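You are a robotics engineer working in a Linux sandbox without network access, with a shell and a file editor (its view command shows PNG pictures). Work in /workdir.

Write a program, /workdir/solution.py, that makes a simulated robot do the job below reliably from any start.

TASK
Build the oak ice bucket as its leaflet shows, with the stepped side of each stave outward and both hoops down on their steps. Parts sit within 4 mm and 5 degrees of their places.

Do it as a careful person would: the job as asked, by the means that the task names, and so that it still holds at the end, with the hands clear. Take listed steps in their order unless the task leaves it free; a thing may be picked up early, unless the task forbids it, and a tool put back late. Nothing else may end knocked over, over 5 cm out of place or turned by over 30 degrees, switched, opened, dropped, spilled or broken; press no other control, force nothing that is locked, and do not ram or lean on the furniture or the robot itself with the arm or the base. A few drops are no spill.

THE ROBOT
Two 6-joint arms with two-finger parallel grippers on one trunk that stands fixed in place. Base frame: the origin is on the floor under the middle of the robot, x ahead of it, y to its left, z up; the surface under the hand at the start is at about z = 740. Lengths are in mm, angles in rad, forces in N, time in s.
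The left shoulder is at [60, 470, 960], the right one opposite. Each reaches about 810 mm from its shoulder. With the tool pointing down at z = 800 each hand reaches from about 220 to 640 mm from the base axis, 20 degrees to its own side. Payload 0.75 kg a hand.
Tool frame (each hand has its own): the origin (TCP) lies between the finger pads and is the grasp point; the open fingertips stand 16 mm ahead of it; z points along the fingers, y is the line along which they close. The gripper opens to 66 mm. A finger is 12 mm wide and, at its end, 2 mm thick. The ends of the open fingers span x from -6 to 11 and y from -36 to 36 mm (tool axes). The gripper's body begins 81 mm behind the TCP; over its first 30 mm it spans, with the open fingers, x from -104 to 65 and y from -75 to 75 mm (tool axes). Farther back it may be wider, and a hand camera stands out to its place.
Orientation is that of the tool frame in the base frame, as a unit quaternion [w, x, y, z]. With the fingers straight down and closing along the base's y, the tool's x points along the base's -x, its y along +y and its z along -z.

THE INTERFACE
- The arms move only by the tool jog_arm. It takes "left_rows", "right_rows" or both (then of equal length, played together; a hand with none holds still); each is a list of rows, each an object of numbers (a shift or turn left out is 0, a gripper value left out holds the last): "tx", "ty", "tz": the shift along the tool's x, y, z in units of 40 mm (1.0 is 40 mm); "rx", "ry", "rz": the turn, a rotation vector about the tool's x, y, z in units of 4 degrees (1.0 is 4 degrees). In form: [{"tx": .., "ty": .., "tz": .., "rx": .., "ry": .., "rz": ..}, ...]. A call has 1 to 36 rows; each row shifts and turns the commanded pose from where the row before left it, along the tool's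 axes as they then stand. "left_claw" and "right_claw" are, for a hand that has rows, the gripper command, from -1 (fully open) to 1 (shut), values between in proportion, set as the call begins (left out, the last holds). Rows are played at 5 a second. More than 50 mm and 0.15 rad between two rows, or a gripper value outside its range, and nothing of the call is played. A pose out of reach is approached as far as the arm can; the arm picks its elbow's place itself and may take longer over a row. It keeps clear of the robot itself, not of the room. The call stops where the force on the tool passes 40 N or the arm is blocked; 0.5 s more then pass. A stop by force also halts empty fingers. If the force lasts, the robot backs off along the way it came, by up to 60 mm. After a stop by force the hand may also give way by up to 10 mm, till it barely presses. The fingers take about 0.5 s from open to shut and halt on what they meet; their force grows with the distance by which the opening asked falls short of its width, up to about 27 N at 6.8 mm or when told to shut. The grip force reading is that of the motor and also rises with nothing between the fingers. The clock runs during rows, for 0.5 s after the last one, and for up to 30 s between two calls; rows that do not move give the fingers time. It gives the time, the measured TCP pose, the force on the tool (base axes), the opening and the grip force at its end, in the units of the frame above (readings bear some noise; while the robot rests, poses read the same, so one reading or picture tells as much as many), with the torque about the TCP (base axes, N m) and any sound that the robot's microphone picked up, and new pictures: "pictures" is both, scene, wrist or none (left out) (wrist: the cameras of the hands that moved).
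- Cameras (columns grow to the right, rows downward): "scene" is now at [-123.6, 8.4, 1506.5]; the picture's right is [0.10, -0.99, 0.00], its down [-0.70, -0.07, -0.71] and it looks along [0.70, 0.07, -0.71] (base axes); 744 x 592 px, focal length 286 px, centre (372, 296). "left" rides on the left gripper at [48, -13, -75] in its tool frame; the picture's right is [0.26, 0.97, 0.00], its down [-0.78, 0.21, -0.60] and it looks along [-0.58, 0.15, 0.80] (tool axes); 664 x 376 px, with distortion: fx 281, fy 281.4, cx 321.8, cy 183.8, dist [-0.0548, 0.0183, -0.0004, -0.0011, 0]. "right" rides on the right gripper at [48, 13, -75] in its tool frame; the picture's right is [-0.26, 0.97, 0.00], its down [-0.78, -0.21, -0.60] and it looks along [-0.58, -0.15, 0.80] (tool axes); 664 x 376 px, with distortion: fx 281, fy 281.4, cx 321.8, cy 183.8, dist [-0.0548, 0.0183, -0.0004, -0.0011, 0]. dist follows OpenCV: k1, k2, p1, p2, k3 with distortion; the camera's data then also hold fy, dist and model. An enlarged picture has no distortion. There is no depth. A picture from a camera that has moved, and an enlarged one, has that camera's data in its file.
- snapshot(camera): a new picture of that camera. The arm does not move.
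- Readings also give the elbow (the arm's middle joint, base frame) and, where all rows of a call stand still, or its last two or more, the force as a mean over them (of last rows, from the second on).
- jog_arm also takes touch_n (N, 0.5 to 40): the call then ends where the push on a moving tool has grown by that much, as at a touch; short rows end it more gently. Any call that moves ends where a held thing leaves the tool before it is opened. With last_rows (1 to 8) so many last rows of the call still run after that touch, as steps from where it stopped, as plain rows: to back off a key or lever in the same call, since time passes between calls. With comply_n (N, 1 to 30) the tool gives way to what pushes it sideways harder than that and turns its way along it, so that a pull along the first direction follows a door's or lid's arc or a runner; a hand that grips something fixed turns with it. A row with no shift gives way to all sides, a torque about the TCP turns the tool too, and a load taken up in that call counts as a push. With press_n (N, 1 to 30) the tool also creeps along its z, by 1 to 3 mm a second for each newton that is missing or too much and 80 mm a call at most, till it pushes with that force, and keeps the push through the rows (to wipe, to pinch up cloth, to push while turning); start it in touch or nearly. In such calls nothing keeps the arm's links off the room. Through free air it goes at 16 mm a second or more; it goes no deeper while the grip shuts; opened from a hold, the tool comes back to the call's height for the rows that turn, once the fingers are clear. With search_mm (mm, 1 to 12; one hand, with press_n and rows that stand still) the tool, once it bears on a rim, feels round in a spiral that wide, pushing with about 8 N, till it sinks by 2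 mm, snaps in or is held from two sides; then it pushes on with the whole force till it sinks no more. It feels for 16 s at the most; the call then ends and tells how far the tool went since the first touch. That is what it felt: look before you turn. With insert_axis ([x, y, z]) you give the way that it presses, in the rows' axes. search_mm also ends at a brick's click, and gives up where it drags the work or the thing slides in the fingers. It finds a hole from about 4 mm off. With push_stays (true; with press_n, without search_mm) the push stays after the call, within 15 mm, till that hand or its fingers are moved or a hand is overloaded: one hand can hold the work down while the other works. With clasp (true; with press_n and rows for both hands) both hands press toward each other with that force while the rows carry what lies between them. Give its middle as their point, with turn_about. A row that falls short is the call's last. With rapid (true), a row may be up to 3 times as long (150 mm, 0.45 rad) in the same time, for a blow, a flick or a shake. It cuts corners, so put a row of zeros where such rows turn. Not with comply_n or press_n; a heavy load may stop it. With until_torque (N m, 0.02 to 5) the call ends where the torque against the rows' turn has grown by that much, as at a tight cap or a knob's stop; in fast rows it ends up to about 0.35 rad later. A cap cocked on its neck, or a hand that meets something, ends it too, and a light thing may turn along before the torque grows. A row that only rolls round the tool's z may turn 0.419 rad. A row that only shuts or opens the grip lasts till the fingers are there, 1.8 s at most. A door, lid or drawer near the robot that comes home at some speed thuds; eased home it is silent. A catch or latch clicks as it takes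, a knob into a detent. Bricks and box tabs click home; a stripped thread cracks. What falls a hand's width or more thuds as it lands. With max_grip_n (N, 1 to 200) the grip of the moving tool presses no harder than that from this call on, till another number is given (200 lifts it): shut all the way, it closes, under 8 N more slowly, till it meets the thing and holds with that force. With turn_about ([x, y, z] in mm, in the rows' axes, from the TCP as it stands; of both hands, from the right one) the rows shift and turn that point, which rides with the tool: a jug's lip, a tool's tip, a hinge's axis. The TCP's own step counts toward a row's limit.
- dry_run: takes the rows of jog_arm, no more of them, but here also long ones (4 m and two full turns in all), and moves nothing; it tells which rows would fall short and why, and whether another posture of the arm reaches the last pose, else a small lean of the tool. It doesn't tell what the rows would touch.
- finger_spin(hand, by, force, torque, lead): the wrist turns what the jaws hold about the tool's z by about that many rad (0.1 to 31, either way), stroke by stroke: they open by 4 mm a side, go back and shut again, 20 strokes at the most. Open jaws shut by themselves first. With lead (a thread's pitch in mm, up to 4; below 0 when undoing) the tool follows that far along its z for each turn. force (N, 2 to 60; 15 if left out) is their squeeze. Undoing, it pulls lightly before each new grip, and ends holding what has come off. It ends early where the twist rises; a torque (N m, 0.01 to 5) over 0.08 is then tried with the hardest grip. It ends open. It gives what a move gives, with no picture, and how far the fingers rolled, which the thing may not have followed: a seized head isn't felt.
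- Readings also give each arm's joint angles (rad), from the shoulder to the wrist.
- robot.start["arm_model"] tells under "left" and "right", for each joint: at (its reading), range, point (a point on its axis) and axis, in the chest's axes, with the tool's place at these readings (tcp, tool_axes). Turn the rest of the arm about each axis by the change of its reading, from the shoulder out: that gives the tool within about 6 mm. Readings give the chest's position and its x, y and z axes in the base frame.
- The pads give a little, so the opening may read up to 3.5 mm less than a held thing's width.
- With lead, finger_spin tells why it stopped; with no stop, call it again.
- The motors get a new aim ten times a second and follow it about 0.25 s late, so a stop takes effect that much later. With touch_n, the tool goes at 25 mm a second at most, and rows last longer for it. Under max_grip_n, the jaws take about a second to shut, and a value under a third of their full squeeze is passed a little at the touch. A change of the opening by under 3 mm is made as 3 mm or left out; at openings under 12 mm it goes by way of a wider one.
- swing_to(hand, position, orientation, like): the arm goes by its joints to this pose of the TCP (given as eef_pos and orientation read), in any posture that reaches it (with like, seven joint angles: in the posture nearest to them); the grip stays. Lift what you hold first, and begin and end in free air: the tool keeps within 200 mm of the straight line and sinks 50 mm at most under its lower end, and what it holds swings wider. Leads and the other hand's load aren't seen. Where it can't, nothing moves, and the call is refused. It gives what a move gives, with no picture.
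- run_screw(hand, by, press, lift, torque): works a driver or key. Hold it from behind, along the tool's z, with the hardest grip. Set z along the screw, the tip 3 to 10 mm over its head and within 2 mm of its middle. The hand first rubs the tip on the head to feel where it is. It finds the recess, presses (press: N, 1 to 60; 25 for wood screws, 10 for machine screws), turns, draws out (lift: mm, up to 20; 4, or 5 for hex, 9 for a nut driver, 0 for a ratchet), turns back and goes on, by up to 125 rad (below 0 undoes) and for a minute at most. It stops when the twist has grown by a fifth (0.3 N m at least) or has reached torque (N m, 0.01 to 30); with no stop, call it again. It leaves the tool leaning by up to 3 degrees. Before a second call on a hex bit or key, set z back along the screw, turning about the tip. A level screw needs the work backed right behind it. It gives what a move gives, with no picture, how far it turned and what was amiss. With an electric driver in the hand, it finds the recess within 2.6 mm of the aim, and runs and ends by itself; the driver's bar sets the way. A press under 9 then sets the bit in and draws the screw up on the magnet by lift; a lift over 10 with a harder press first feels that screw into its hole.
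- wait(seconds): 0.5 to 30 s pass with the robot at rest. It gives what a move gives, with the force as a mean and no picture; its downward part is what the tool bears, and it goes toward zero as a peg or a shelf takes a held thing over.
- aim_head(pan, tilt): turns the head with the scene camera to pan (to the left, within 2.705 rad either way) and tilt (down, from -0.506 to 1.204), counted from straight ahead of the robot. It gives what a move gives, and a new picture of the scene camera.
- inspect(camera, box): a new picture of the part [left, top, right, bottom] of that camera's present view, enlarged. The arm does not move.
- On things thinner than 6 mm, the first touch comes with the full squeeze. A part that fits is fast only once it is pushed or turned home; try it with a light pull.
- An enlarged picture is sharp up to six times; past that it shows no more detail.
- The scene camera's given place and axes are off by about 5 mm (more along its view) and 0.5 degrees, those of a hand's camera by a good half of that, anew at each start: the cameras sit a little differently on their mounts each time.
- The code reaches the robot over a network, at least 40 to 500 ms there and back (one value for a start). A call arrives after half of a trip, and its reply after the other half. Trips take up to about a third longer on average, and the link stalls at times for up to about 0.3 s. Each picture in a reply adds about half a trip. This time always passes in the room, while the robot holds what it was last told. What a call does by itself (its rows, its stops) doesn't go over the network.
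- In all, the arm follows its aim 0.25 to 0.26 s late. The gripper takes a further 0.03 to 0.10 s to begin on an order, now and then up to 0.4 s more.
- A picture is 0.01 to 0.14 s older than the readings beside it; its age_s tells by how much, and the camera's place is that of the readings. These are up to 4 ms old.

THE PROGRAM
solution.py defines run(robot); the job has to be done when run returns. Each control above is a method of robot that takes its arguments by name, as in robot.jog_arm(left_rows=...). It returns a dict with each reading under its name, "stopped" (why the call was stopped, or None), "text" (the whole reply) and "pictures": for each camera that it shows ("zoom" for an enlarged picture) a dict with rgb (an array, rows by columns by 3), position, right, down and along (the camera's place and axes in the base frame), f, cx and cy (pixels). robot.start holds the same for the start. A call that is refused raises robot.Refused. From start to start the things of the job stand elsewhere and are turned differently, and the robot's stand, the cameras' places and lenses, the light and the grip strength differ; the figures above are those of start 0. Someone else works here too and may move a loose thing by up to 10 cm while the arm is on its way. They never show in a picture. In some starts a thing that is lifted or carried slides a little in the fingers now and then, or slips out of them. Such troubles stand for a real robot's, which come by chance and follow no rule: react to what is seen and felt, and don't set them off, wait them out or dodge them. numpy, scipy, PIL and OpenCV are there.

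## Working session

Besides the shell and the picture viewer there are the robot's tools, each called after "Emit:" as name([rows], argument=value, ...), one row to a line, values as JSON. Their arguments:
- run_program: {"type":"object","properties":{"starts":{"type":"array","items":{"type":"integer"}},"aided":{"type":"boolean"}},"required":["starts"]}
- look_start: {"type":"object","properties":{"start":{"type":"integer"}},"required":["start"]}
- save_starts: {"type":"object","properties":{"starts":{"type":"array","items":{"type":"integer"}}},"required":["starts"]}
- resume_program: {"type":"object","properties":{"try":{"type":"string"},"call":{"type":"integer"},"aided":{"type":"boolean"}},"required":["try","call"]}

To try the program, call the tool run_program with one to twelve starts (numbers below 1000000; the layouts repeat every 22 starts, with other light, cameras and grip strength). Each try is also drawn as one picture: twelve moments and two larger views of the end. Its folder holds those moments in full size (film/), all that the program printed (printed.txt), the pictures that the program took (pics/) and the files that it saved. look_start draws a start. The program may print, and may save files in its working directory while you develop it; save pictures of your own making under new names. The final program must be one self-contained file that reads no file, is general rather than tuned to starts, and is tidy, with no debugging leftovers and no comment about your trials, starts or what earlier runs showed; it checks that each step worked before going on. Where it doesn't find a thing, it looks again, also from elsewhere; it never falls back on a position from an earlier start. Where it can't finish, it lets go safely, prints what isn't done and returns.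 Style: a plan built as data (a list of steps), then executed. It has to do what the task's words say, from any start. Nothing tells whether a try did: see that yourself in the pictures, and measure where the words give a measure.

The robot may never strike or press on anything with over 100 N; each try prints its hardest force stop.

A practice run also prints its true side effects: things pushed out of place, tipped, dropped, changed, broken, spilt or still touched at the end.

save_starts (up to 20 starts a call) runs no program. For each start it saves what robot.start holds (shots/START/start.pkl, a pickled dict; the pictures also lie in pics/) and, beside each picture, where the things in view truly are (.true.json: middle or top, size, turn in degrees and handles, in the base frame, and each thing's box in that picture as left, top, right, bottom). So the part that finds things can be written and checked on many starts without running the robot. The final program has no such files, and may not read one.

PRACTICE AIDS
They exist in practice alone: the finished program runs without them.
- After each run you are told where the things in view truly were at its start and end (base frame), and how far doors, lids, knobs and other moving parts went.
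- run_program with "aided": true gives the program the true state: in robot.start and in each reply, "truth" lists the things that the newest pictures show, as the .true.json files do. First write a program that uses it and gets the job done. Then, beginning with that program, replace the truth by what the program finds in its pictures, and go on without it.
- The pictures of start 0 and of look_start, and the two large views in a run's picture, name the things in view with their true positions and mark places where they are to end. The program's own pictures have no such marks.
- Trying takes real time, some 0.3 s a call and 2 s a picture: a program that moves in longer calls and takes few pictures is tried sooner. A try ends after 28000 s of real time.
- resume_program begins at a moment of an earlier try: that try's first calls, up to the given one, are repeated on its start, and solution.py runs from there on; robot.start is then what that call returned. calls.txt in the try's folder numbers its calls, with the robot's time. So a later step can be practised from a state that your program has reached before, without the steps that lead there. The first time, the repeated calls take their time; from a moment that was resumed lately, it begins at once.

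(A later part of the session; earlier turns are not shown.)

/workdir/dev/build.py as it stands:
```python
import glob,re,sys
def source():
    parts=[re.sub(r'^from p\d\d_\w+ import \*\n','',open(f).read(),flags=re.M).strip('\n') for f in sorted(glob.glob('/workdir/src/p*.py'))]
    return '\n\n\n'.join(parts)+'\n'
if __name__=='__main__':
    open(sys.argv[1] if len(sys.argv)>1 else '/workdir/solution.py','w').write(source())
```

```bash
cd /workdir; cat src/p30_parts.py; grep -n "part_on" -A6 dev/harness.py | head -40; sed -n 440,520p runs/020_start0/trace.txt | cut -c1-200
```

```text
from p20_vision import *
# ------------------------------------------------------------------- parts

TABLE_Z = 740.0
TRAY_Z = 748.0
BOTTOM_HEIGHT = 26.0
SLOT_RING = 62.0
SLOTS = 12
STAVE_HALF = 62.0
SHOULDER = -48.2
STAVE_TOP = 110.2
STAVE_BACK = 58.95
STAVE_WEDGE = np.radians(14.7)
STAVE_PROFILE = [(71.9, SHOULDER), (71.9, -30.1), (69.0, -30.1), (69.0, 29.9),
                 (66.0, 29.9), (66.0, 58.0), (63.5, STAVE_HALF)]
TENON = (-8.75, 8.75), (-3.25, 3.25), (-STAVE_HALF, SHOULDER)


def box_edges(x, y, z):
    round_trip = [[x[0], y[0]], [x[1], y[0]], [x[1], y[1]], [x[0], y[1]], [x[0], y[0]]]
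    return ([([p + [h] for p in round_trip], None) for h in z]
            + [([p + [z[0]], p + [z[1]]], None) for p in round_trip[:4]])


def stave_solid(pieces=4):
    """x runs across the stave, y to its stepped side, z from the tenon to the top."""
    def point(radius, side, z):
        return [radius * np.sin(side * STAVE_WEDGE), radius * np.cos(side * STAVE_WEDGE) - SLOT_RING, z]

    def arc(radius, z):
        return [point(radius, side, z) for side in np.linspace(-1, 1, pieces + 1)]

    def back(z):
        return [point(STAVE_BACK, side, z) for side in (-1, 1)]

    rim = STAVE_PROFILE + [(STAVE_BACK, STAVE_HALF), (STAVE_BACK, SHOULDER), STAVE_PROFILE[0]]
    lines = [(arc(*p), None) for p in STAVE_PROFILE] + [(back(z), None) for z in (STAVE_HALF, SHOULDER)]
    lines += [([point(r, side, z) for r, z in rim], None) for side in (-1, 1)] + box_edges(*TENON)
    lines += [(back(STAVE_PROFILE[n][1]), (0, -1, 0, 0.2, 2)) for n in (2, 4)]
    hulls = [corners(*TENON)]
    for n in (0, 2, 4):
        for side in (-0.67, -0.33, 0, 0.33, 0.67):
            grazing = np.sin(side * STAVE_WEDGE), np.cos(side * STAVE_WEDGE), 0, -0.043, 0.043
            lines.append(([point(r, side, z) for r, z in STAVE_PROFILE[n:n + 2]], grazing))
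        section = [(STAVE_PROFILE[n][0], SHOULDER)] + STAVE_PROFILE[n + 1:n + 3]
        hulls.append(sum((arc(*p) for p in section), []) + back(SHOULDER) + back(section[-1][1]))
    return lines, hulls


def long_edges(lines, hulls):
    return [([a, b], window) for points, window in lines for a, b in itertools.pairwise(points)
            if norm(np.subtract(a, b)) > 6], hulls


def bottom_solid():
    """The origin is the middle of the top face; slot 0 lies along x."""
    slot = np.array(box_edges((SLOT_RING - 3.65, SLOT_RING + 3.65), (-9.25, 9.25), (0, 0))[0][0])
    lines = [(slot @ rot_z(k * 2 * np.pi / SLOTS).T, None) for k in range(SLOTS)]
    wood, foot = [(73.5, 0), (73.5, -16)], [(76, -16), (76, -BOTTOM_HEIGHT)]
    return (lines + [(ring(*r), None) for r in wood + foot],
            [np.concatenate([ring(*r) for r in rings]) for rings in (wood, foot)])


def rack_solid():
    """The origin is on the table under the rack's middle; the rails run along y."""
    boxes = [((-109, 109), (-108.5, 108.5), (0, 10))]
    boxes += [((x, x + 10.4), (-105, 105), (10, 24)) for row in (-75, 0, 75) for x in (row - 14, row + 3.6)]
    return [box_edges(*box)[1] for box in boxes], [corners(*box) for box in boxes]


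def circle(radius, z, facing=0):
    """A level circle's lines: all round, or where a wall that faces out (1) or in (-1) shows them."""
    return [([a, b], (*facing * unit((a + b) * [1, 1, 0]), 0.03, 2) if facing else None)
            for a, b in itertools.pairwise(ring(radius, z, 72 if radius > 20 else 20))]


def tube_solid(inner, outer, height):
    """The origin is the middle of the lower end."""
    lines = circle(outer, height) + circle(inner, height) + circle(outer, 0, 1)
    if height < inner:
        lines += circle(inner, 0, -1)
    lines += [([p, p + height * UP], (*unit(p), -0.08, 0.08)) for p in ring(outer, 0, 39)[1:]]
    edges = np.stack([ring(radius, z, 20) for radius in (inner + 0.5, outer + 0.5) for z in (0, height)], 1)
    return lines, [np.r_[a, b] for a, b in itertools.pairwise(edges)]


def lid_solid():
    """The origin is under the plug, on which the lid rests."""
    lines = circle(66, 16) + circle(66, 8, 1) + circle(10, 42.5) + circle(13, 39) + circle(12.5, 31, 1)
    return lines, [drum((0, 0), *size, 20) for size in ((66, 8, 16), (51, 0, 8), (13, 16, 42.5))]


@dataclass(eq=False)
class Round:
    """A round part: its circles as (radius, z), the height of its place over the bottom, and how to hold it.

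    The fingers meet it at `grip` (radius, z), reach `depth` past that, and then stand `width` apart.
    """
    name: str
    shape: Shape
    circles: list
    place: float
    grip: tuple
    depth: float
    width: float

    def __post_init__(self):
        self.points = surface(self.shape.hulls, 5.0)


def tube(name, inner, outer, height, place, depth):
    return Round(name, Shape(*tube_solid(inner, outer, height), step=7.0, windowed=True),
                 [(inner, height), (outer, height), (outer, 0)], place, ((inner + outer) / 2, height), depth,
                 outer - inner)


BLACK_HOOP = tube("black hoop", 69.5, 72.5, 18, 18, 12)
BRASS_HOOP = tube("brass hoop", 66.5, 69.5, 18, 78, 11)
LINER = tube("steel liner", 52, 55, 108, 0, 18)
LID = Round("lid", Shape(*lid_solid(), step=7.0, windowed=True), [(66, 16), (10, 42.5), (13, 39)], 102,
            (0, 36), 12, 26)
ROUNDS = [BLACK_HOOP, BRASS_HOOP, LINER, LID]
RACK = Shape(*rack_solid(), step=12.0)
STAVE = Shape(*stave_solid(), merge=1.3)
STAVE_SKETCH = Shape(*long_edges(*stave_solid(2)), step=13.0, merge=2.5)
BOTTOM = Shape(*bottom_solid(), step=6.0)


def seat(bottom, slot):
    """The pose of a stave that is home in this slot."""
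    return bottom @ frame(rot_z(slot * 2 * np.pi / SLOTS - np.pi / 2)) @ shift(0, SLOT_RING, -SHOULDER)


def round_centres(view, rings, count, cell=2.0):
    """Likely middles (x, y) of level circles, given as (radius, z), best first."""
    votes = np.zeros((600, 900), np.float32)
    corner = np.array([0.0, -900.0])
    tangent = view.normal[:, ::-1] * [-1, 1]
    for radius, z in rings:
        at = view.on_plane(view.place, z)[:, :2]
        along = view.on_plane(view.place + tangent, z)[:, :2] - at
        for sense in (-1, 1):
            spot = np.rint((at + sense * radius * unit(along)[:, ::-1] * [-1, 1] - corner) / cell).astype(int)
            inside = ((spot >= 0) & (spot < votes.shape)).all(1)
            np.add.at(votes, tuple(spot[inside].T), (view.clear * view.weight * np.minimum(norm(along), 2))[inside])
    votes = cv2.GaussianBlur(votes, (0, 0), 1.5) - cv2.GaussianBlur(votes, (0, 0), 5)
    peaks = np.argwhere(votes == cv2.dilate(votes, np.ones((9, 9))))
    return peaks[np.argsort(-votes[tuple(peaks.T)])[:count]] * cell + corner


def slot_spots(view, scale):
    """Pixels at the middles of small dark patches."""
    grey = cv2.GaussianBlur(np.float32(view.rgb).mean(2), (0, 0), 1)
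    around = cv2.morphologyEx(grey, cv2.MORPH_CLOSE, np.ones((int(12 * scale) | 1,) * 2))
    _, _, stats, middles = cv2.connectedComponentsWithStats(np.uint8((grey < 0.65 * around) & ~view.hidden))
    area = stats[:, cv2.CC_STAT_AREA] / scale ** 2
    return middles[(area > 20) & (area < 260)]


def on_slot_spots(view, centre):
    """The bottom's pose from the dark patches that form a ring about this point, or None."""
    spots = slot_spots(view, max(0.3, view.scale(centre)))
    out = (view.on_plane(spots, centre[2]) - centre).T
    near = np.abs(np.hypot(out[0], out[1]) - SLOT_RING) < 12
    if near.sum() < 6:
        return None
    pitch = 2 * np.pi / SLOTS
    angles = heading(out[:, near])
    yaw = np.angle(np.exp(1j * SLOTS * angles).sum()) / SLOTS
    slots = ring(SLOT_RING, 0, SLOTS)[np.rint((angles - yaw) / pitch).astype(int) % SLOTS]
    guess = frame(rot_z(yaw), centre)
    return nudge(guess, adjust(lambda x: view.project(apply(nudge(guess, x), slots)) - spots[near],
                               np.array([20, 20, 20, 0.1, 0.1, 0.1]), (20, 8, 4, 2, 2)))


def find_bottom(view):
    """The bottom's pose and score, in a view whose own pose may be some degrees off."""
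    top = TABLE_Z + BOTTOM_HEIGHT
    centres = round_centres(view, [(73.5, top), (SLOT_RING + 3.65, top), (SLOT_RING - 3.65, top)], 6)
    guesses = [on_slot_spots(view, np.r_[centre, top]) for centre in centres]
    fits = [fit([view], BOTTOM, guess, [1.5, 1.5, 3, 0.02, 0.02, 0.01]) for guess in guesses if guess is not None]
    return max(fits, key=lambda found: found[1], default=(None, 0))


def find_rounds(view, parts):
    """Pose and score of each of these round parts that the view shows standing on the tray or the table."""
    fits = []
    for part, z in itertools.product(parts, (TRAY_Z, TABLE_Z)):
        centres = round_centres(view, [(radius, z + height) for radius, height in part.circles], 6)
        poses = np.array([shift(x + dx, y + dy, z) for x, y in centres for dx in (-3, 0, 3) for dy in (-3, 0, 3)])
        poses = refine([view], part.shape, poses, freedom=LEVEL)
        fits += [(points, part, T) for points, T in zip(score([view], part.shape, poses), poses)]
    found = {}
    for points, part, T in sorted(fits, key=lambda entry: -entry[0]):
        if points > 150 and part.name not in found and all(norm((T - P)[:2, 3]) > 90 for P, _ in found.values()):
            found[part.name] = T, points
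    return found
41:TRACED='learn_arms find_parts draw_bottom survey take_stave hand_over regrip seat_stave line_up lower_in stands_in put_down recover choose_stave choose_grip lane rim_grip find_bucket measure_load mount take_round put_round part_on_bucket press_down round_grip rake'.split()
42-def main(robot,resume=None,until=None,after=None,patch=None):
43-    M=load('main.py'); R=Counting(robot,resume[1] if resume else 0); out=open('trace.txt','w',buffering=1); flog=open('fits.pkl','wb'); os.makedirs('ck',exist_ok=True)
44-    def say(*a): print('%4d %5.0f'%(R.n,R.t),*a,file=out)
45-    R.say=M.say=say; M.desc,M.dd=desc,dd; state={'step':0}
46-    if resume:
47-        rig,bench,state['step']=undump(M,open('/workdir/runs/%s/ck/%d.pkl'%resume,'rb')); rig.robot=R
--
65:            if name in('regrip','seat_stave','hand_over','survey','recover','take_round','put_round','part_on_bucket','press_down'): ckpt(name)
66-            if name in('rake','take_stave','hand_over','seat_stave','put_down','recover','mount','take_round','put_round','press_down'): say('>',name,' '.join(filter(None,map(short,a[:4]))))
67-            c=time.process_time(); r=f(*a,**k)
68-            if name=='survey': say('survey','rack',desc(bench.rack)[:27],' '.join('%d(%.0f,%.0f,%.0f)'%(p,*S[:3,3]) for S,p in bench.staves))
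69-            elif name=='measure_load': say('  inhand',state.pop('in','')); say('  held',a[1].name,'w%.1f'%a[1].width,'G',M.inv(a[1].held)[:3,3],'z',M.inv(a[1].held)[:3,2]*10,'y',M.inv(a[1].held)[:3,1]*10)
70-            elif name in('learn_arms','find_bucket'): say('bottom',desc(bench.bottom))
71-            elif name not in('choose_grip',) and r is not None: say('<',name,short(r),'cpu%.1f'%(time.process_time()-c))
--
85:        if who in('load_at_bucket','part_on_bucket') and shape is not M.STAVE:
86-            say('    %s'%who[:7],len(views),'%.2f'%r,T[:3,3]-bench.bottom[:3,3],'n',np.degrees(T[:2,2]),state.pop('b',''))
87-        elif who=='load_at_bucket':
88-            H=min((M.seat(bench.bottom,k) for k in range(12)),key=lambda H:M.norm((H-T)[:2,3])); D=M.inv(H)@T; extra='tip %s rot %s'%(M.apply(D,M.TIP)-[0,0,M.SHOULDER],np.degrees(M.rotvec(D[:3,:3])))
89-            say('    at',len(views),'%.2f'%r,extra,state.pop('b',''))
90-        elif who=='bucket_in': state['b']=state.get('b','')[-60:]+' b%.2f%s'%(r,dd(M.difference(bench.bottom,T))[[0,1,2,5]])
91-        elif who=='close_in': say('    close %.2f %d'%(r,M.score(views,shape,T[None])[0]),dd(M.difference(fr.f_locals['S'],T)))
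1043  1802     part_on 3 0.47 [ 0.8 -0.6  1.1] n [-0.  -0.2]  b0.56[-1.  -0.2 -0.6  0.2] b0.58[-0.6  0.   0.9 -0.2] b0.55[-0.7 -0.1  0.4 -0.3]
1043  1802 < part_on_bucket [444.9  45.9 766.9] yaw -2 tilt 0 ny 0.00 cpu1.3
1043  1802 ===== lid cpu 177
1043  1802 ckpt step
1043  1802 > mount lid
1048  1813 ckpt take_round
1048  1813 > take_round lid
1048  1813 < round_grip Grip(0.6 right w26/52 z[ 1 -4 -9]) cpu0.1
1051  1818     take_round 0.82 [ 453.9 -178.7  748.1] yaw -0 tilt 0 ny 0.00
1054  1823     reach right [ 0.7 -0.7 -0.5 -0.2 -0.  -0.1]
1054  1823     reach right [ 0.7 -0.7 -0.5 -0.2 -0.  -0.1]
1055  1825     shut right 25.1
1058  1828   inhand  0.70/205[-0.8 -0.7 -0.7  0.  -0.   2.3] 0.64/294[-0.8 -0.9 -0.9 -0.2  0.   2.3]
1058  1828   held right w25.1 G [-0.3  0.5 41.4] z [ 0.9 -3.8 -9.2] y [9.8 2.2 0. ]
1058  1828 ckpt put_round
1058  1828 > put_round right lid
1065  1841     load_at 2 0.54 [ -0.3   0.3 150.4] n [-0.1 -1. ]  b0.00[0. 0. 0. 0.] b0.61[-0.9 -0.   1.9  0.4] b0.63[-0.7  0.2  1.  -0.3]
1070  1845     load_at 2 0.53 [  3.6   2.  125.4] n [-1.1  0.3]  b0.00[0. 0. 0. 0.] b0.63[-0.7  0.   1.5 -0.2] b0.62[-0.7  0.3  1.3 -0.4]
1075  1849     load_at 2 0.51 [ -1.7   1.  116.8] n [ 0.1 -0.8]  b0.00[0. 0. 0. 0.] b0.63[-1.  -0.   2.   0.4] b0.64[-0.7  0.2  1.2 -0.5]
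1080  1853     load_at 2 0.49 [  1.1  -0.4 115.7] n [ 0.8 -0. ]  b0.00[0. 0. 0. 0.] b0.64[-0.5  0.   1.2 -0.2] b0.65[-0.6  0.3  1.4 -0.5]
1085  1857     load_at 2 0.50 [  1.2  -0.4 116. ] n [0.4 0.3]  b0.00[0. 0. 0. 0.] b0.64[-0.4  0.   1.1 -0.3] b0.66[-0.6  0.4  1.6 -0.5]
1090  1861     load_at 2 0.49 [  0.9  -0.2 116.3] n [-0.1 -0.4]  b0.00[0. 0. 0. 0.] b0.64[-0.6 -0.   1.4 -0.2] b0.65[-0.7  0.4  1.4 -0.4]
1090  1861 < line_up 0.07 cpu6.3
1092  1868 < lower_in 5.68 cpu0.0
1095  1868     load_at 2 0.40 [  3.1   3.1 105.4] n [-1.7 -2.8]  b0.02[-1.1 -0.6  1.4  0.9] b0.64[-0.7  0.1  1.4 -0.3] b0.64[-0.6  0.6  1.6 -0.3]
1097  1875 ckpt part_on_bucket
1102  1878     part_on 3 0.47 [  0.7  -1.4 100.1] n [0.8 0.2]  b0.51[-0.9 -0.3 -0.3  0.1] b0.52[-0.5  0.   1.1 -0.2] b0.50[-0.6  0.3  1.4 -0.3]
1102  1878 < part_on_bucket [444.9  45.1 865.8] yaw -2 tilt 1 ny -0.00 cpu1.5
1102  1878 ckpt take_round
1102  1878 > take_round lid
1102  1878 < round_grip Grip(0.1 left w26/52 z[  0  -2 -10]) cpu0.1
1105  1888     take_round 0.82 [443.8  45.1 866.3] yaw -2 tilt 1 ny -0.01
1108  1893     reach left [-0.1 -0.8 -0.5 -0.1 -0.2  0.2]
1108  1893     reach left [-0.1 -0.8 -0.5 -0.1 -0.2  0.2]
1109  1895     shut left 25.1
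1112  1898   inhand  0.78/221[-1.2 -0.4  0.1  0.   0.  -1. ] 0.61/292[-1.5 -1.   0.3  0.4 -0.1 -1. ]
1112  1898   held left w25.1 G [ 0.3  2.9 38.5] z [ 0.  -2.  -9.8] y [-10.   -0.1   0. ]
1112  1898 ckpt put_round
1112  1898 > put_round left lid
1121  1910     load_at 2 0.48 [ -0.1   0.1 147.6] n [0.5 0.7]  b0.00[0. 0. 0. 0.] b0.66[-0.5  0.   1.2 -0.3] b0.66[-1.  -0.3  0.2  0.1]
1126  1914     load_at 2 0.56 [  2.7  -0.1 137.5] n [-1.9  1.2]  b0.00[0. 0. 0. 0.] b0.66[-0.6  0.1  1.2 -0.3] b0.65[-1.1 -0.3  0.3  0.2]
1131  1919     load_at 2 0.54 [  1.3  -0.6 118.1] n [-0.6  0.3]  b0.00[0. 0. 0. 0.] b0.66[-0.6 -0.   1.7  0.3] b0.64[-1.1 -0.3  0.2  0.1]
1136  1923     load_at 2 0.52 [ -0.1   0.2 116. ] n [-0.5  0.3]  b0.00[0. 0. 0. 0.] b0.65[-0.6  0.1  1.4 -0.3] b0.65[-1.1 -0.2  0.   0.2]
1136  1923 < line_up -0.15 cpu5.1
1138  1930 < lower_in 10.43 cpu0.0
1141  1930     load_at 2 0.50 [  0.1  -0.2 100.3] n [0.3 0.7]  b0.00[0. 0. 0. 0.] b0.65[-0.6  0.1  1.3 -0.3] b0.68[-1.1  0.2 -0.5  0.3]
1143  1937 ckpt part_on_bucket
1148  1943     part_on 3 0.49 [ -0.2   0.1 100.3] n [ 0.9 -0. ]  b0.52[-1.2  0.6 -1.1  0.4] b0.51[-0.9 -0.   1.9  0.2] b0.49[-0.6  0.2  1.1 -0.2]
1148  1943 < part_on_bucket [443.9  46.6 866.1] yaw -2 tilt 1 ny -0.00 cpu1.6
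1148  1943 ckpt take_round
1148  1943 > take_round lid
1148  1943 < round_grip Grip(0.1 left w26/52 z[  0  -2 -10]) cpu0.1
1151  1953     take_round 0.84 [443.4  46.  866.3] yaw -2 tilt 0 ny -0.00
1154  1958     reach left [-0.   1.4 -0.2 -0.   0.3  0.2]
1154  1958     reach left [-0.   1.4 -0.2 -0.   0.3  0.2]
1155  1960     shut left 25.1
1158  1963   inhand  0.79/226[-1.6 -0.2  0.5 -0.2 -0.   2.5] 0.63/321[-2.  -0.7  0.4  0.2 -0.2  2.5]
1158  1963   held left w25.1 G [ 0.3  2.3 40. ] z [-0.1 -2.  -9.8] y [-10.    0.5  -0. ]
1158  1963 ckpt put_round
1158  1963 > put_round left lid
1167  1975     load_at 2 0.53 [ -1.    0.3 142.7] n [0.4 0.4]  b0.00[0. 0. 0. 0.] b0.64[-0.6  0.   1.3 -0.2] b0.64[-1.  -0.5  0.4  0.2]
1172  1979     load_at 2 0.54 [  3.4  -0.4 124.3] n [-0.4  0.6]  b0.00[0. 0. 0. 0.] b0.64[-0.5  0.   1.2 -0.2] b0.63[-1.  -0.5  0.5  0.2]
1177  1984     load_at 2 0.52 [  0.5   0.6 115.8] n [-0.6  0.3]  b0.00[0. 0. 0. 0.] b0.64[-1.  -0.   2.1  0.3] b0.66[-1.1 -0.4  0.3  0.2]
1177  1984 < line_up -0.42 cpu4.1
1179  1991 < lower_in 10.70 cpu0.0
1182  1991     load_at 2 0.52 [  0.   -0.4 100.2] n [0.2 0.8]  b0.00[0. 0. 0. 0.] b0.65[-0.7  0.1  1.5 -0.3] b0.68[-1.1 -0.  -0.3  0.2]
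1184  1998 ckpt part_on_bucket
1189  2004     part_on 3 0.49 [ -0.4  -0.6 100.7] n [0.9 0.4]  b0.52[-1.   0.2 -0.7  0.1] b0.50[-0.9 -0.   1.6 -0.2] b0.50[-0.6  0.3  1.3 -0.4]
1189  2004 < part_on_bucket [443.7  45.9 866.4] yaw -2 tilt 1 ny -0.01 cpu1.6
1189  2004 ===== taking the hands clear cpu 207
1189  2004 ckpt step
1193  2015 ckpt end
```

```bash
cd /workdir; grep -h "part_on 3\|part_on 2" runs/01[0-9]_start*/trace.txt | cut -c1-70 | awk '{print}' | tail -50
```

```text
1399  2376     part_on 3 0.50 [ 0.6 -0.4 17.3] n [-0.3  0.4]  b0.60[-0
1469  2497     part_on 3 0.56 [-0.9 -0.3 77.6] n [-0.6  0.5]  b0.59[-0
1518  2580     part_on 3 0.62 [-1.4  0.1  0.2] n [ 0.1 -0.3]  b0.54[-0
 969  1507     part_on 3 0.52 [-1.2  0.8 17.5] n [ 0.5 -0.7]  b0.61[ 0
1017  1568     part_on 3 0.52 [-1.1 -0.1 76.9] n [ 0.6 -0. ]  b0.62[-0
1065  1632     part_on 3 0.60 [-1.6 -0.8  0.3] n [ 0.1 -0.2]  b0.55[-0
1113  1692     part_on 3 0.51 [ -0.8   0.1 101.3] n [ 1.  -0.2]  b0.50
 973  1539     part_on 3 0.47 [ 0.2  0.4 17.2] n [-0.  -0.1]  b0.60[-0
1016  1598     part_on 3 0.46 [-0.8 -0.2 78.2] n [-0.3  0.6]  b0.61[-0
1084  1678     part_on 3 0.67 [ 1.2 -1.2  0.5] n [-0.3 -0. ]  b0.49[-0
1132  1736     part_on 3 0.50 [  0.6   0.1 100.2] n [ 0.6 -0.2]  b0.44
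 989  1407     part_on 3 0.49 [-0.2 -0.2 17.1] n [0.6 0. ]  b0.56[-0.3
1037  1465     part_on 3 0.47 [-0.2  0.8 78.1] n [ 0.4 -1.1]  b0.58[-0
1100  1540     part_on 3 0.63 [-0.9  0.4  0.3] n [-0.2  0.1]  b0.56[-0
1143  1599     part_on 3 0.48 [ -0.5   0.7 100.4] n [ 0.8 -0.1]  b0.47
 969  1537     part_on 3 0.44 [ 0.4 -0.4 17.5] n [-0.7  0.2]  b0.49[-0
1012  1597     part_on 3 0.52 [-0.6  1.2 78.5] n [-1.1  0.5]  b0.46[-0
1060  1671     part_on 3 0.64 [1.3 0.8 0.5] n [-0.1  0.3]  b0.44[-0.8 
1108  1739     part_on 3 0.49 [ -0.2   0.8 100.4] n [ 0.6 -0.1]  b0.37
```

```bash
cd /workdir; cat src/p60_staves.py
```

```text
from p55_bench import *
# ---------------------------------------------------------- handling staves

STAND_OFF = 55.0
HANDOVER_COST = 2.5
SLIGHT = (2, 2, 2, 0.012, 0.012, 0.012)
SLIDES = np.array([about(8 * UP, rot_y(turn) @ rot_x(roll)) @ shift(x, 0, z) for roll, turn, x, z in itertools.product(
    (-0.3, -0.15, 0, 0.15, 0.3), np.arange(-1.56, 1.6, 0.06), (-12, -4, 4, 12), (-6, 0, 6))])


def stave_corners(S):
    return apply(S, corners((-24, 24), (-12, 16), (-68, 68)))


def shortfall(arm, T):
    return norm(arm.pose[:3, 3] - T[:3, 3])


def carrier(rig):
    return next((arm for arm in rig.arms.values() if arm.load), None)


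def reach(rig, arm, T, deeper=0.0):
    """Brings the open fingers in to a grip, aiming this much deeper; tells whether they got there."""
    aim, back = T @ shift(z=deeper), -T[:3, 2]
    if rig.approach(arm, aim, back) or shortfall(arm, aim) > 2.5 and rig.approach(arm, aim, back, (0,)):
        return False
    return shortfall(arm, T) < 5


def let_go(rig, arm, opening, way):
    """Opens the hand and draws it away."""
    arm.load = None
    rig.grip(arm, opening)
    rig.back_off(arm, way)


def measure_load(rig, arm, *cameras):
    """Looks how the thing lies in the fingers, with the hand's camera, the head's and these."""
    shape, guess = arm.load, arm.pose @ arm.held
    outline = np.concatenate(shape.placed(guess))
    views = [rig.look(name, outline + margin * (outline - outline.mean(0)))
             for name, margin in ((arm.name, 0.15), ("scene", 0.8), *((name, 0.4) for name in cameras))]
    starts = turned_about(guess) if shape is STAVE else [guess]
    poses = np.r_[[fit(views, shape, T, [2, 2, 2, 0.06, 0.06, 0.06], 30 if T is starts[0] else 8)[0] for T in starts],
                  [fit([view], shape, guess, [2, 2, 2, 0.06, 0.06, 0.06], 16)[0] for view in views],
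                  shortlist(views, shape, arm.pose @ SLIDES @ arm.held)]
    # Each camera may be slightly off, and small slides are likelier than large ones.
    fits = [refine([view], shape, poses, freedom=SLIGHT) for view in views]
    scores = sum(score([view], shape, fitted) for view, fitted in zip(views, fits))
    best = np.argmax(scores * [1 - 0.08 * norm(difference(guess, T)[3:]) for T in poses])
    if scores[best] < 60 or max(support([view], shape, fitted[best]) for view, fitted in zip(views, fits)) < 0.35:
        raise Trouble(f"the cameras do not show what the {arm.name} hand should hold")
    arm.held = arm.mount @ inv(views[0].pose) @ fits[0][best]


def choose_grip(rig, bench, S, limit, wished=()):
    """The best grip of either arm on a loose stave, or else a rake; one that stands is taken as it is to be seated."""
    best, cloud, arms, standing = None, bench.cloud(S), list(rig.arms.values()), S[2, 2] > 0.97
    for arm in arms:
        holds = [(-1.0, grip.pose, grip.width) for grip in wished if grip.arm is arm and grip.pull is None]
        if standing:
            options = SlotOrder.of(rig, bench).options(bench.filled)
            least = min([cost for cost, *_ in options], default=0)
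            holds += [(cost - least - HANDOVER_COST, S @ G, 8) for cost, owner, _, G in options if owner is arm]
        grip = pick_grip(arm, S, cloud, holds, bench.failed_grips, limit)
        if grip:
            best, limit = grip, grip.cost
    if limit > RAKE_COST and abs(S[2, 2]) < 0.5:
        return pick_rake(arms, S, cloud, bench.failed_grips, limit) or best
    return best


def urgency(bench, S):
    """Staves that lie high go first, and those beside or behind the bucket before it grows tall."""
    x, y, _ = S[:3, 3] - bench.bottom[:3, 3]
    return (S[2, 3] - TABLE_Z) / 25 + max(0, 190 - np.hypot(x - np.clip(x, 0, 150), y)) / 12


def choose_stave(rig, bench):
    """The loose stave that is surest, most urgent and easiest to take, and its grip."""
    best, least = None, 20.0
    ranked = [(bench.doubt(S, points) - urgency(bench, S) * (points > 200), S) for S, points in bench.staves]
    for extra, S in sorted(ranked, key=lambda entry: entry[0]):
        grip = choose_grip(rig, bench, S, min(least - extra, 20))
        if grip:
            best, least = (S, grip), grip.cost + extra
    if best is None:
        bench.misses += [S[:3, 3] for S, _ in bench.staves]
        raise Trouble("no stave is found that can be gripped")
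    return best


def close_in(rig, bench, S, grip):
    """Goes to a loose stave and makes sure of it from close by; gives its pose and the grip as they are then."""
    for _ in range(4):
        arm = grip.arm
        rest(rig, bench, rig.other(arm))
        rig.travel(arm, arm.solve(grip.back(STAND_OFF), arm.easiest(grip.pose)), bench.cloud(), opening=grip.opening)
        bench.forget(S)
        view = rig.look(arm.name, np.r_[drum(S[:3, 3], 70, S[2, 3] - 30, S[2, 3] + 30), stave_corners(S)])
        view = view.behind([hull for P, _ in bench.staves if norm((P - S)[:3, 3]) < 150 for hull in STAVE.placed(P)])
        seen = polish([view], fit([view], STAVE, S, [3, 3, 3, 0.04, 0.04, 0.04])[0])
        if support([view], STAVE, seen) < 0.45 or score([view], STAVE, seen[None])[0] < 85:
            bench.misses.append(S[:3, 3])
            raise Trouble("a stave is not where it was seen")
        bench.staves.append((seen, 330))
        motion = min((P @ inv(S) for P in turned_about(seen)), key=lambda M: norm(rotvec(M[:3, :3])))
        S, grip = seen, choose_grip(rig, bench, seen, 24, [replace(grip, pose=motion @ grip.pose)])
        if grip is None:
            bench.misses.append(S[:3, 3])
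            raise Trouble("there is no room to grip a stave")
        if grip.arm is arm and alike(grip.back(STAND_OFF), arm.pose, 25, 0.3):
            return S, grip
    bench.misses.append(S[:3, 3])
    raise Trouble("no grip on a stave could be settled")


def rake(rig, bench, S, grip):
    """Draws a stave along with the fingertips that stand behind it."""
    arm, distance = grip.arm, norm(grip.pull)
    rig.approach(arm, shift(*grip.pull) @ grip.pose, -grip.pull / distance,
                 np.linspace(distance, 0, int(distance / 15) + 2)[1:])
    bench.forget(S)
    bench.staves.append((shift(*grip.pull * (1 - 14 / distance)) @ S, 330))
    rig.back_off(arm, -grip.pose[:3, 2] * STAND_OFF)


def take_stave(rig, bench, S, grip):
    """Grips a loose stave and lifts it, or rakes it to where it can be gripped."""
    S, grip = close_in(rig, bench, S, grip)
    arm = grip.arm
    bench.failed_grips.append(grip.pose)  # till the stave is safely up
    if abs(arm.width - grip.opening) > 3:
        rig.grip(arm, grip.opening)
    if reach(rig, arm, grip.pose, 1.8):
        if grip.pull is not None:
            rake(rig, bench, S, grip)
            return
        rig.grip(arm, 0)
        if abs(arm.width - grip.width) < 7 and arm.width > 2.5:
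            arm.load, arm.held = STAVE, inv(arm.pose) @ S
    if not arm.load:
        let_go(rig, arm, grip.opening, -grip.pose[:3, 2] * STAND_OFF)
        raise Trouble("the fingers did not get hold of a stave")
    arm.goal = arm.joints
    rig.straight(arm, shift(*grip.lift * 22) @ arm.pose, 3, settle=0)
    rig.back_off(arm, grip.lift * 45)
    bench.forget(S)
    measure_load(rig, arm)
    bench.failed_grips.pop()


def meeting_spots(bench):
    """Places in the air for handing over, best over the bare table."""
    hollow = [bench.bottom] + [T for name, T in bench.rounds.items() if name == LINER.name]
    grid = itertools.product(np.array([20, 90]) + max(bench.front, 370), (-80, 10, 100, 190), (950, 1010))
    return [(sum(max(0, 120 - norm(T[:2, 3] - spot[:2])) for T in hollow) / 60, spot) for spot in grid]


def offered(rig, giver):
    """The pose of the giver's stave as the other hand's camera sees it; None if it is not as it should be."""
    guess = giver.pose @ giver.held
    view = rig.look(rig.other(giver).name, stave_corners(guess))
    S, _ = fit([view], STAVE, guess, [3, 3, 3, 0.03, 0.03, 0.03], 30, freedom=(5, 5, 5, 0.03, 0.03, 0.03))
    return S if support([view], STAVE, S) > 0.4 and alike(S, guess, 9, 0.1) else None


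def hand_over(rig, bench, giver, grips, onward):
    """Passes the stave to the other hand, which takes it by one of these grips."""
    taker, cloud = rig.other(giver), bench.cloud()
    bodies = Body(giver.hulls()), hand(taker.side, TAKING)
    for _, p, q, G in meetings(giver, taker, grips, meeting_spots(bench), onward)[:150]:
        giving, taking = forward(giver.side, p), forward(taker.side, q)
        leaving = giver.line(p, giving @ shift(z=-STAND_OFF))
        coming = taker.line(q, taking @ shift(z=-STAND_OFF))
        if leaving and coming and min(body.gap(T @ shift(z=-back), cloud) for back in (0, STAND_OFF)
                                      for body, T in zip(bodies, (giving, taking))) > 25:
            break
    else:
        raise Trouble("the hands find no place to meet")
    rig.travel(giver, p, cloud, TABLE_Z + 40)
    rig.travel(taker, coming[-1], cloud, TABLE_Z + 40, opening=TAKING)
    S = offered(rig, giver)
    if S is None:
        measure_load(rig, giver, taker.name)
        S = offered(rig, giver)
    if S is None or not alike(S @ G, taking, 30, 0.35) or not fits_beside(giver, taker, G, room=0):
        raise Trouble("the stave has slid in the fingers")
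    T = S @ G
    if reach(rig, taker, T):
        giver.load = None
        rig.grip(taker, 0)
        if 3 < taker.width < 15:
            taker.load, taker.held = STAVE, inv(taker.pose) @ S
        elif giver.width > 2.5:
            giver.load = STAVE
    if not taker.load:
        let_go(rig, taker, TAKING, -T[:3, 2] * STAND_OFF)
        raise Trouble("the other hand did not get hold of the stave")
    let_go(rig, giver, giver.width + 18, -giver.pose[:3, 2] * STAND_OFF)
    rest(rig, bench, giver)
    measure_load(rig, taker)


def regrip(rig, bench):
    """Passes the stave between the hands till one holds it fit for a slot; gives that hand and the slot."""
    order = SlotOrder.of(rig, bench)
    for _ in range(6):
        arm = carrier(rig)
        other, G = rig.other(arm), inv(arm.held)
        direct, slot = min((seating_cost(arm, bench.bottom, slot, bench.filled, G)
                            + order.remaining(bench.filled | {slot}), slot) for slot in order.next_slots(bench.filled))
        options = sorted(order.options(bench.filled), key=lambda option: option[0])
        if not options:
            raise Trouble("no slot is within reach")
        passed = next((option for option in options if option[1] is other and fits_beside(arm, other, option[3])), None)
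        twice = options[0][0] + 2 * HANDOVER_COST
        if direct <= min(twice, passed[0] + HANDOVER_COST if passed else np.inf):
            return arm, slot
        if passed and passed[0] + HANDOVER_COST <= twice:
            _, _, slot, G = passed
            hand_over(rig, bench, arm, [G], other.easiest(seat(bench.bottom, slot) @ G))
        else:
            grips = ([G for G in TENON_GRIPS if fits_beside(arm, other, G)]
                     or [G for G in FLANK_GRIPS + [top_grip(1, 0), top_grip(-1, 0)] if fits_beside(arm, other, G)])
            hand_over(rig, bench, arm, grips, other.goal)
    raise Trouble("the stave could not be brought into a fit grip")


# ------------------------------------------------- lining up with the bucket

@dataclass
class Entry:
    """How a held part goes in: from `aim`, where its point `tip` is `hover` over the rim, to `depth` below that.

    The tip has to be within `tolerance` of its line; `away` points away from the part's neighbours.
    """
    name: str
    aim: np.ndarray
    tip: np.ndarray
    hover: float
    depth: float
    tolerance: tuple
    cameras: tuple
    away: tuple = (0, 0, 0)
    drift: tuple = (0, 0, 0)


def load_at_bucket(rig, bench, arm, cameras):
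    """The pose of what the hand holds, measured against the bucket; None if it does not show as it should."""
    outline = np.concatenate(arm.load.placed(arm.pose @ arm.held))
    views, tool = aligned_views(rig, bench, arm, outline, cameras)
    P, _ = fit(views, arm.load, tool @ arm.held, [1, 1, 1, 0.012, 0.012, 0.012], 12, 1, (3, 3, 3, 0.04, 0.04, 0.04))
    if support(views, arm.load, P) < 0.33:
        return None
    arm.held = inv(tool) @ P
    return P


def posture_at_bucket(arm, T):
    q = arm.solve(T, arm.joints)
    if q is None:
        raise Trouble("the place is out of the arm's reach")
    return q


def run_up(arm, T, away):
    """The joint angles to add for a start over the pose T, and toward `away` as far as no joint has to turn back."""
    q, over, beside = (posture_at_bucket(arm, shift(*way) @ T) for way in (0 * UP, 14 * UP, 14 * UP + 3 * away))
    rise, aside = over - q, beside - over
    against = (rise * aside < 0) & (np.abs(rise) > 0.005)
    start = rise + aside * np.min(-0.6 * rise[against] / aside[against], initial=1)
    start[1] = min(start[1], -0.002)
    return start + 2.3 * arm.lag * np.sign(start)


def line_up(rig, bench, arm, entry):
    """Brings the load to the entry's aim; gives how much too high its tip is then.

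    The joints stick, so each try comes down the same way, shifted by the last miss.
    """
    aim, away = entry.aim, np.array(entry.away)
    order = arm.solve(arm.command, arm.reading) if postures(arm.side, arm.command) else arm.reading
    goal, gain = shift(*1.5 * away + 3 * UP) @ aim, 1.0
    for attempt in range(15):
        P = load_at_bucket(rig, bench, arm, entry.cameras)
        if P is None:
            raise Trouble(f"the {entry.name} has slid in the fingers")
        if attempt:
            miss = (apply(P, entry.tip) - apply(aim, entry.tip)) @ aim[:3, :3]
            turn = norm(difference(aim, P)[3:] * [1, 1, arm.load is STAVE])
            ease = 1 + max(0, attempt - 2) / 6
            if (np.abs(miss[:2]) < np.multiply(entry.tolerance, ease)).all() and miss[2] < 3 and turn < 0.024 * ease:
                return miss[2]
            goal, gain = aim, 0.9 if norm(miss * [1, 1, 0.5]) > 1.6 else 0.55
        T = goal @ inv(P) @ arm.pose
        if not attempt:
            start = run_up(arm, T, away)
        order = order + gain * (posture_at_bucket(arm, T) - arm.joints)
        if any(rig.swing(arm, forward(arm.side, angles), angles) for angles in (order + start, order)):
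            raise Trouble("something is in the way at the bucket")
    raise Trouble(f"the {entry.name} could not be lined up with its place")


def lower_in(rig, arm, height, entry):
    """Lowers the load onto a rim this far below and wriggles it if it stays there; gives how far it has sunk."""
    rim = arm.pose[2, 3] - height
    low = shift(z=-height - 7) @ arm.command
    rig.send({arm: between(arm.command, low, 1.5)})
    for radius in (2, 3.5, 5):
        if rim - arm.pose[2, 3] < 3:
            rig.send({arm: [shift(*point) @ low for point in ring(radius, -radius / 2, 10)] + [low]})
    if rim - arm.pose[2, 3] >= 3:
        rig.send({arm: between(low, shift(*entry.drift + (2 - entry.depth) * UP) @ low, 2 + entry.depth / 40)})
    return rim - arm.pose[2, 3]


def insert(rig, bench, arm, entry):
    """Lines the load up and lowers it in; after a miss it aims a little the other way."""
    rim, lead = apply(entry.aim, entry.tip) - entry.hover * UP, np.zeros(3)
    for _ in range(4):
        height = entry.hover + line_up(rig, bench, arm, replace(entry, aim=shift(*lead) @ entry.aim))
        hover, over = arm.command, shift(z=22) @ arm.command
        sunk = lower_in(rig, arm, height, entry)
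        P = load_at_bucket(rig, bench, arm, entry.cameras)
        if P is not None:
            miss = apply(P, entry.tip) - rim
            sunk, lead = -miss[2], lead - 0.6 * unit(miss * [1, 1, 0])
        if sunk > 0.55 * entry.depth:
            return
        rig.send({arm: between(arm.command, over, 3) + between(over, hover, 4)})
    raise Trouble(f"the {entry.name} did not go into its place")


# ----------------------------------------------------------- seating staves

TIP = np.array([0, 0, -STAVE_HALF])
TENON_LENGTH = STAVE_HALF + SHOULDER
HOVER = 3.5


def stands_in(rig, bench, arm, slot):
    """How far over its seat a stave stands in this slot."""
    home = seat(bench.bottom, slot)
    views, _ = aligned_views(rig, bench, arm, stave_corners(home))
    poses = refine(views, STAVE, np.array([shift(z=up) @ home for up in range(0, 15, 2)]),
                   freedom=(1, 1, 3, 0.02, 0.02, 0.02))
    S = poses[score(views, STAVE, poses).argmax()]
    if support(views, STAVE, S) < 0.3 or norm(apply(S, TIP)[:2] - home[:2, 3]) > 3:
        raise Trouble("the stave did not stay in its slot")
    return S[2, 3] - home[2, 3]


def seat_stave(rig, bench, arm, slot):
    """Puts the held stave's tenon into the slot, lets go and looks that it stands."""
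    home, free = seat(bench.bottom, slot), free_sides(slot, bench.filled)
    away = home[:3, :3] @ {0: [0, 2, 0], 1: [sum(free), 0.3, 0], 2: [0, 0, 0]}[len(free)]
    aim = shift(z=TENON_LENGTH + HOVER) @ about(apply(home, TIP), rot(0.013 * np.cross(UP, away))) @ home
    waiting = arm.solve(slot_entry(home, free) @ inv(arm.held), arm.easiest(home @ inv(arm.held)))
    rig.travel(arm, waiting, bench.cloud(), TABLE_Z + 30)
    insert(rig, bench, arm,
           Entry("stave", aim, TIP, HOVER, TENON_LENGTH, (0.55, 0.45), ("scene",), away, -2.5 * home[:3, 1]))
    rig.send({arm: between(arm.command, shift(z=3) @ arm.command, 2)}, settle=0)
    let_go(rig, arm, 22, unit(UP - arm.pose[:3, 2]) * 50)
    for _ in range(3):
        height = stands_in(rig, bench, arm, slot)
        if height < 2:
            break
        rig.grip(arm, 0)
        rig.approach(arm, frame(arm.pose[:3, :3], apply(home, (0, -1.5, STAVE_HALF - 10))) @ shift(-2, 0, -16),
                     UP, (height + 25, height + 14, 0))
        rig.back_off(arm, 45 * UP)
    bench.filled |= {slot}
    rest(rig, bench, arm)


def add_stave(rig, bench, number):
    """Fetches a stave and stands it in the next slot, so that this many stand."""
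    if len(bench.filled) >= number:
        return
    for _ in range(3):
        if not carrier(rig):
            survey(rig, bench)
            take_stave(rig, bench, *choose_stave(rig, bench))
    if not carrier(rig):
        raise Trouble("raking has not brought a stave within reach")
    arm, slot = regrip(rig, bench)
    rest(rig, bench, rig.other(arm))
    seat_stave(rig, bench, arm, slot)
    find_bucket(rig, bench)
```

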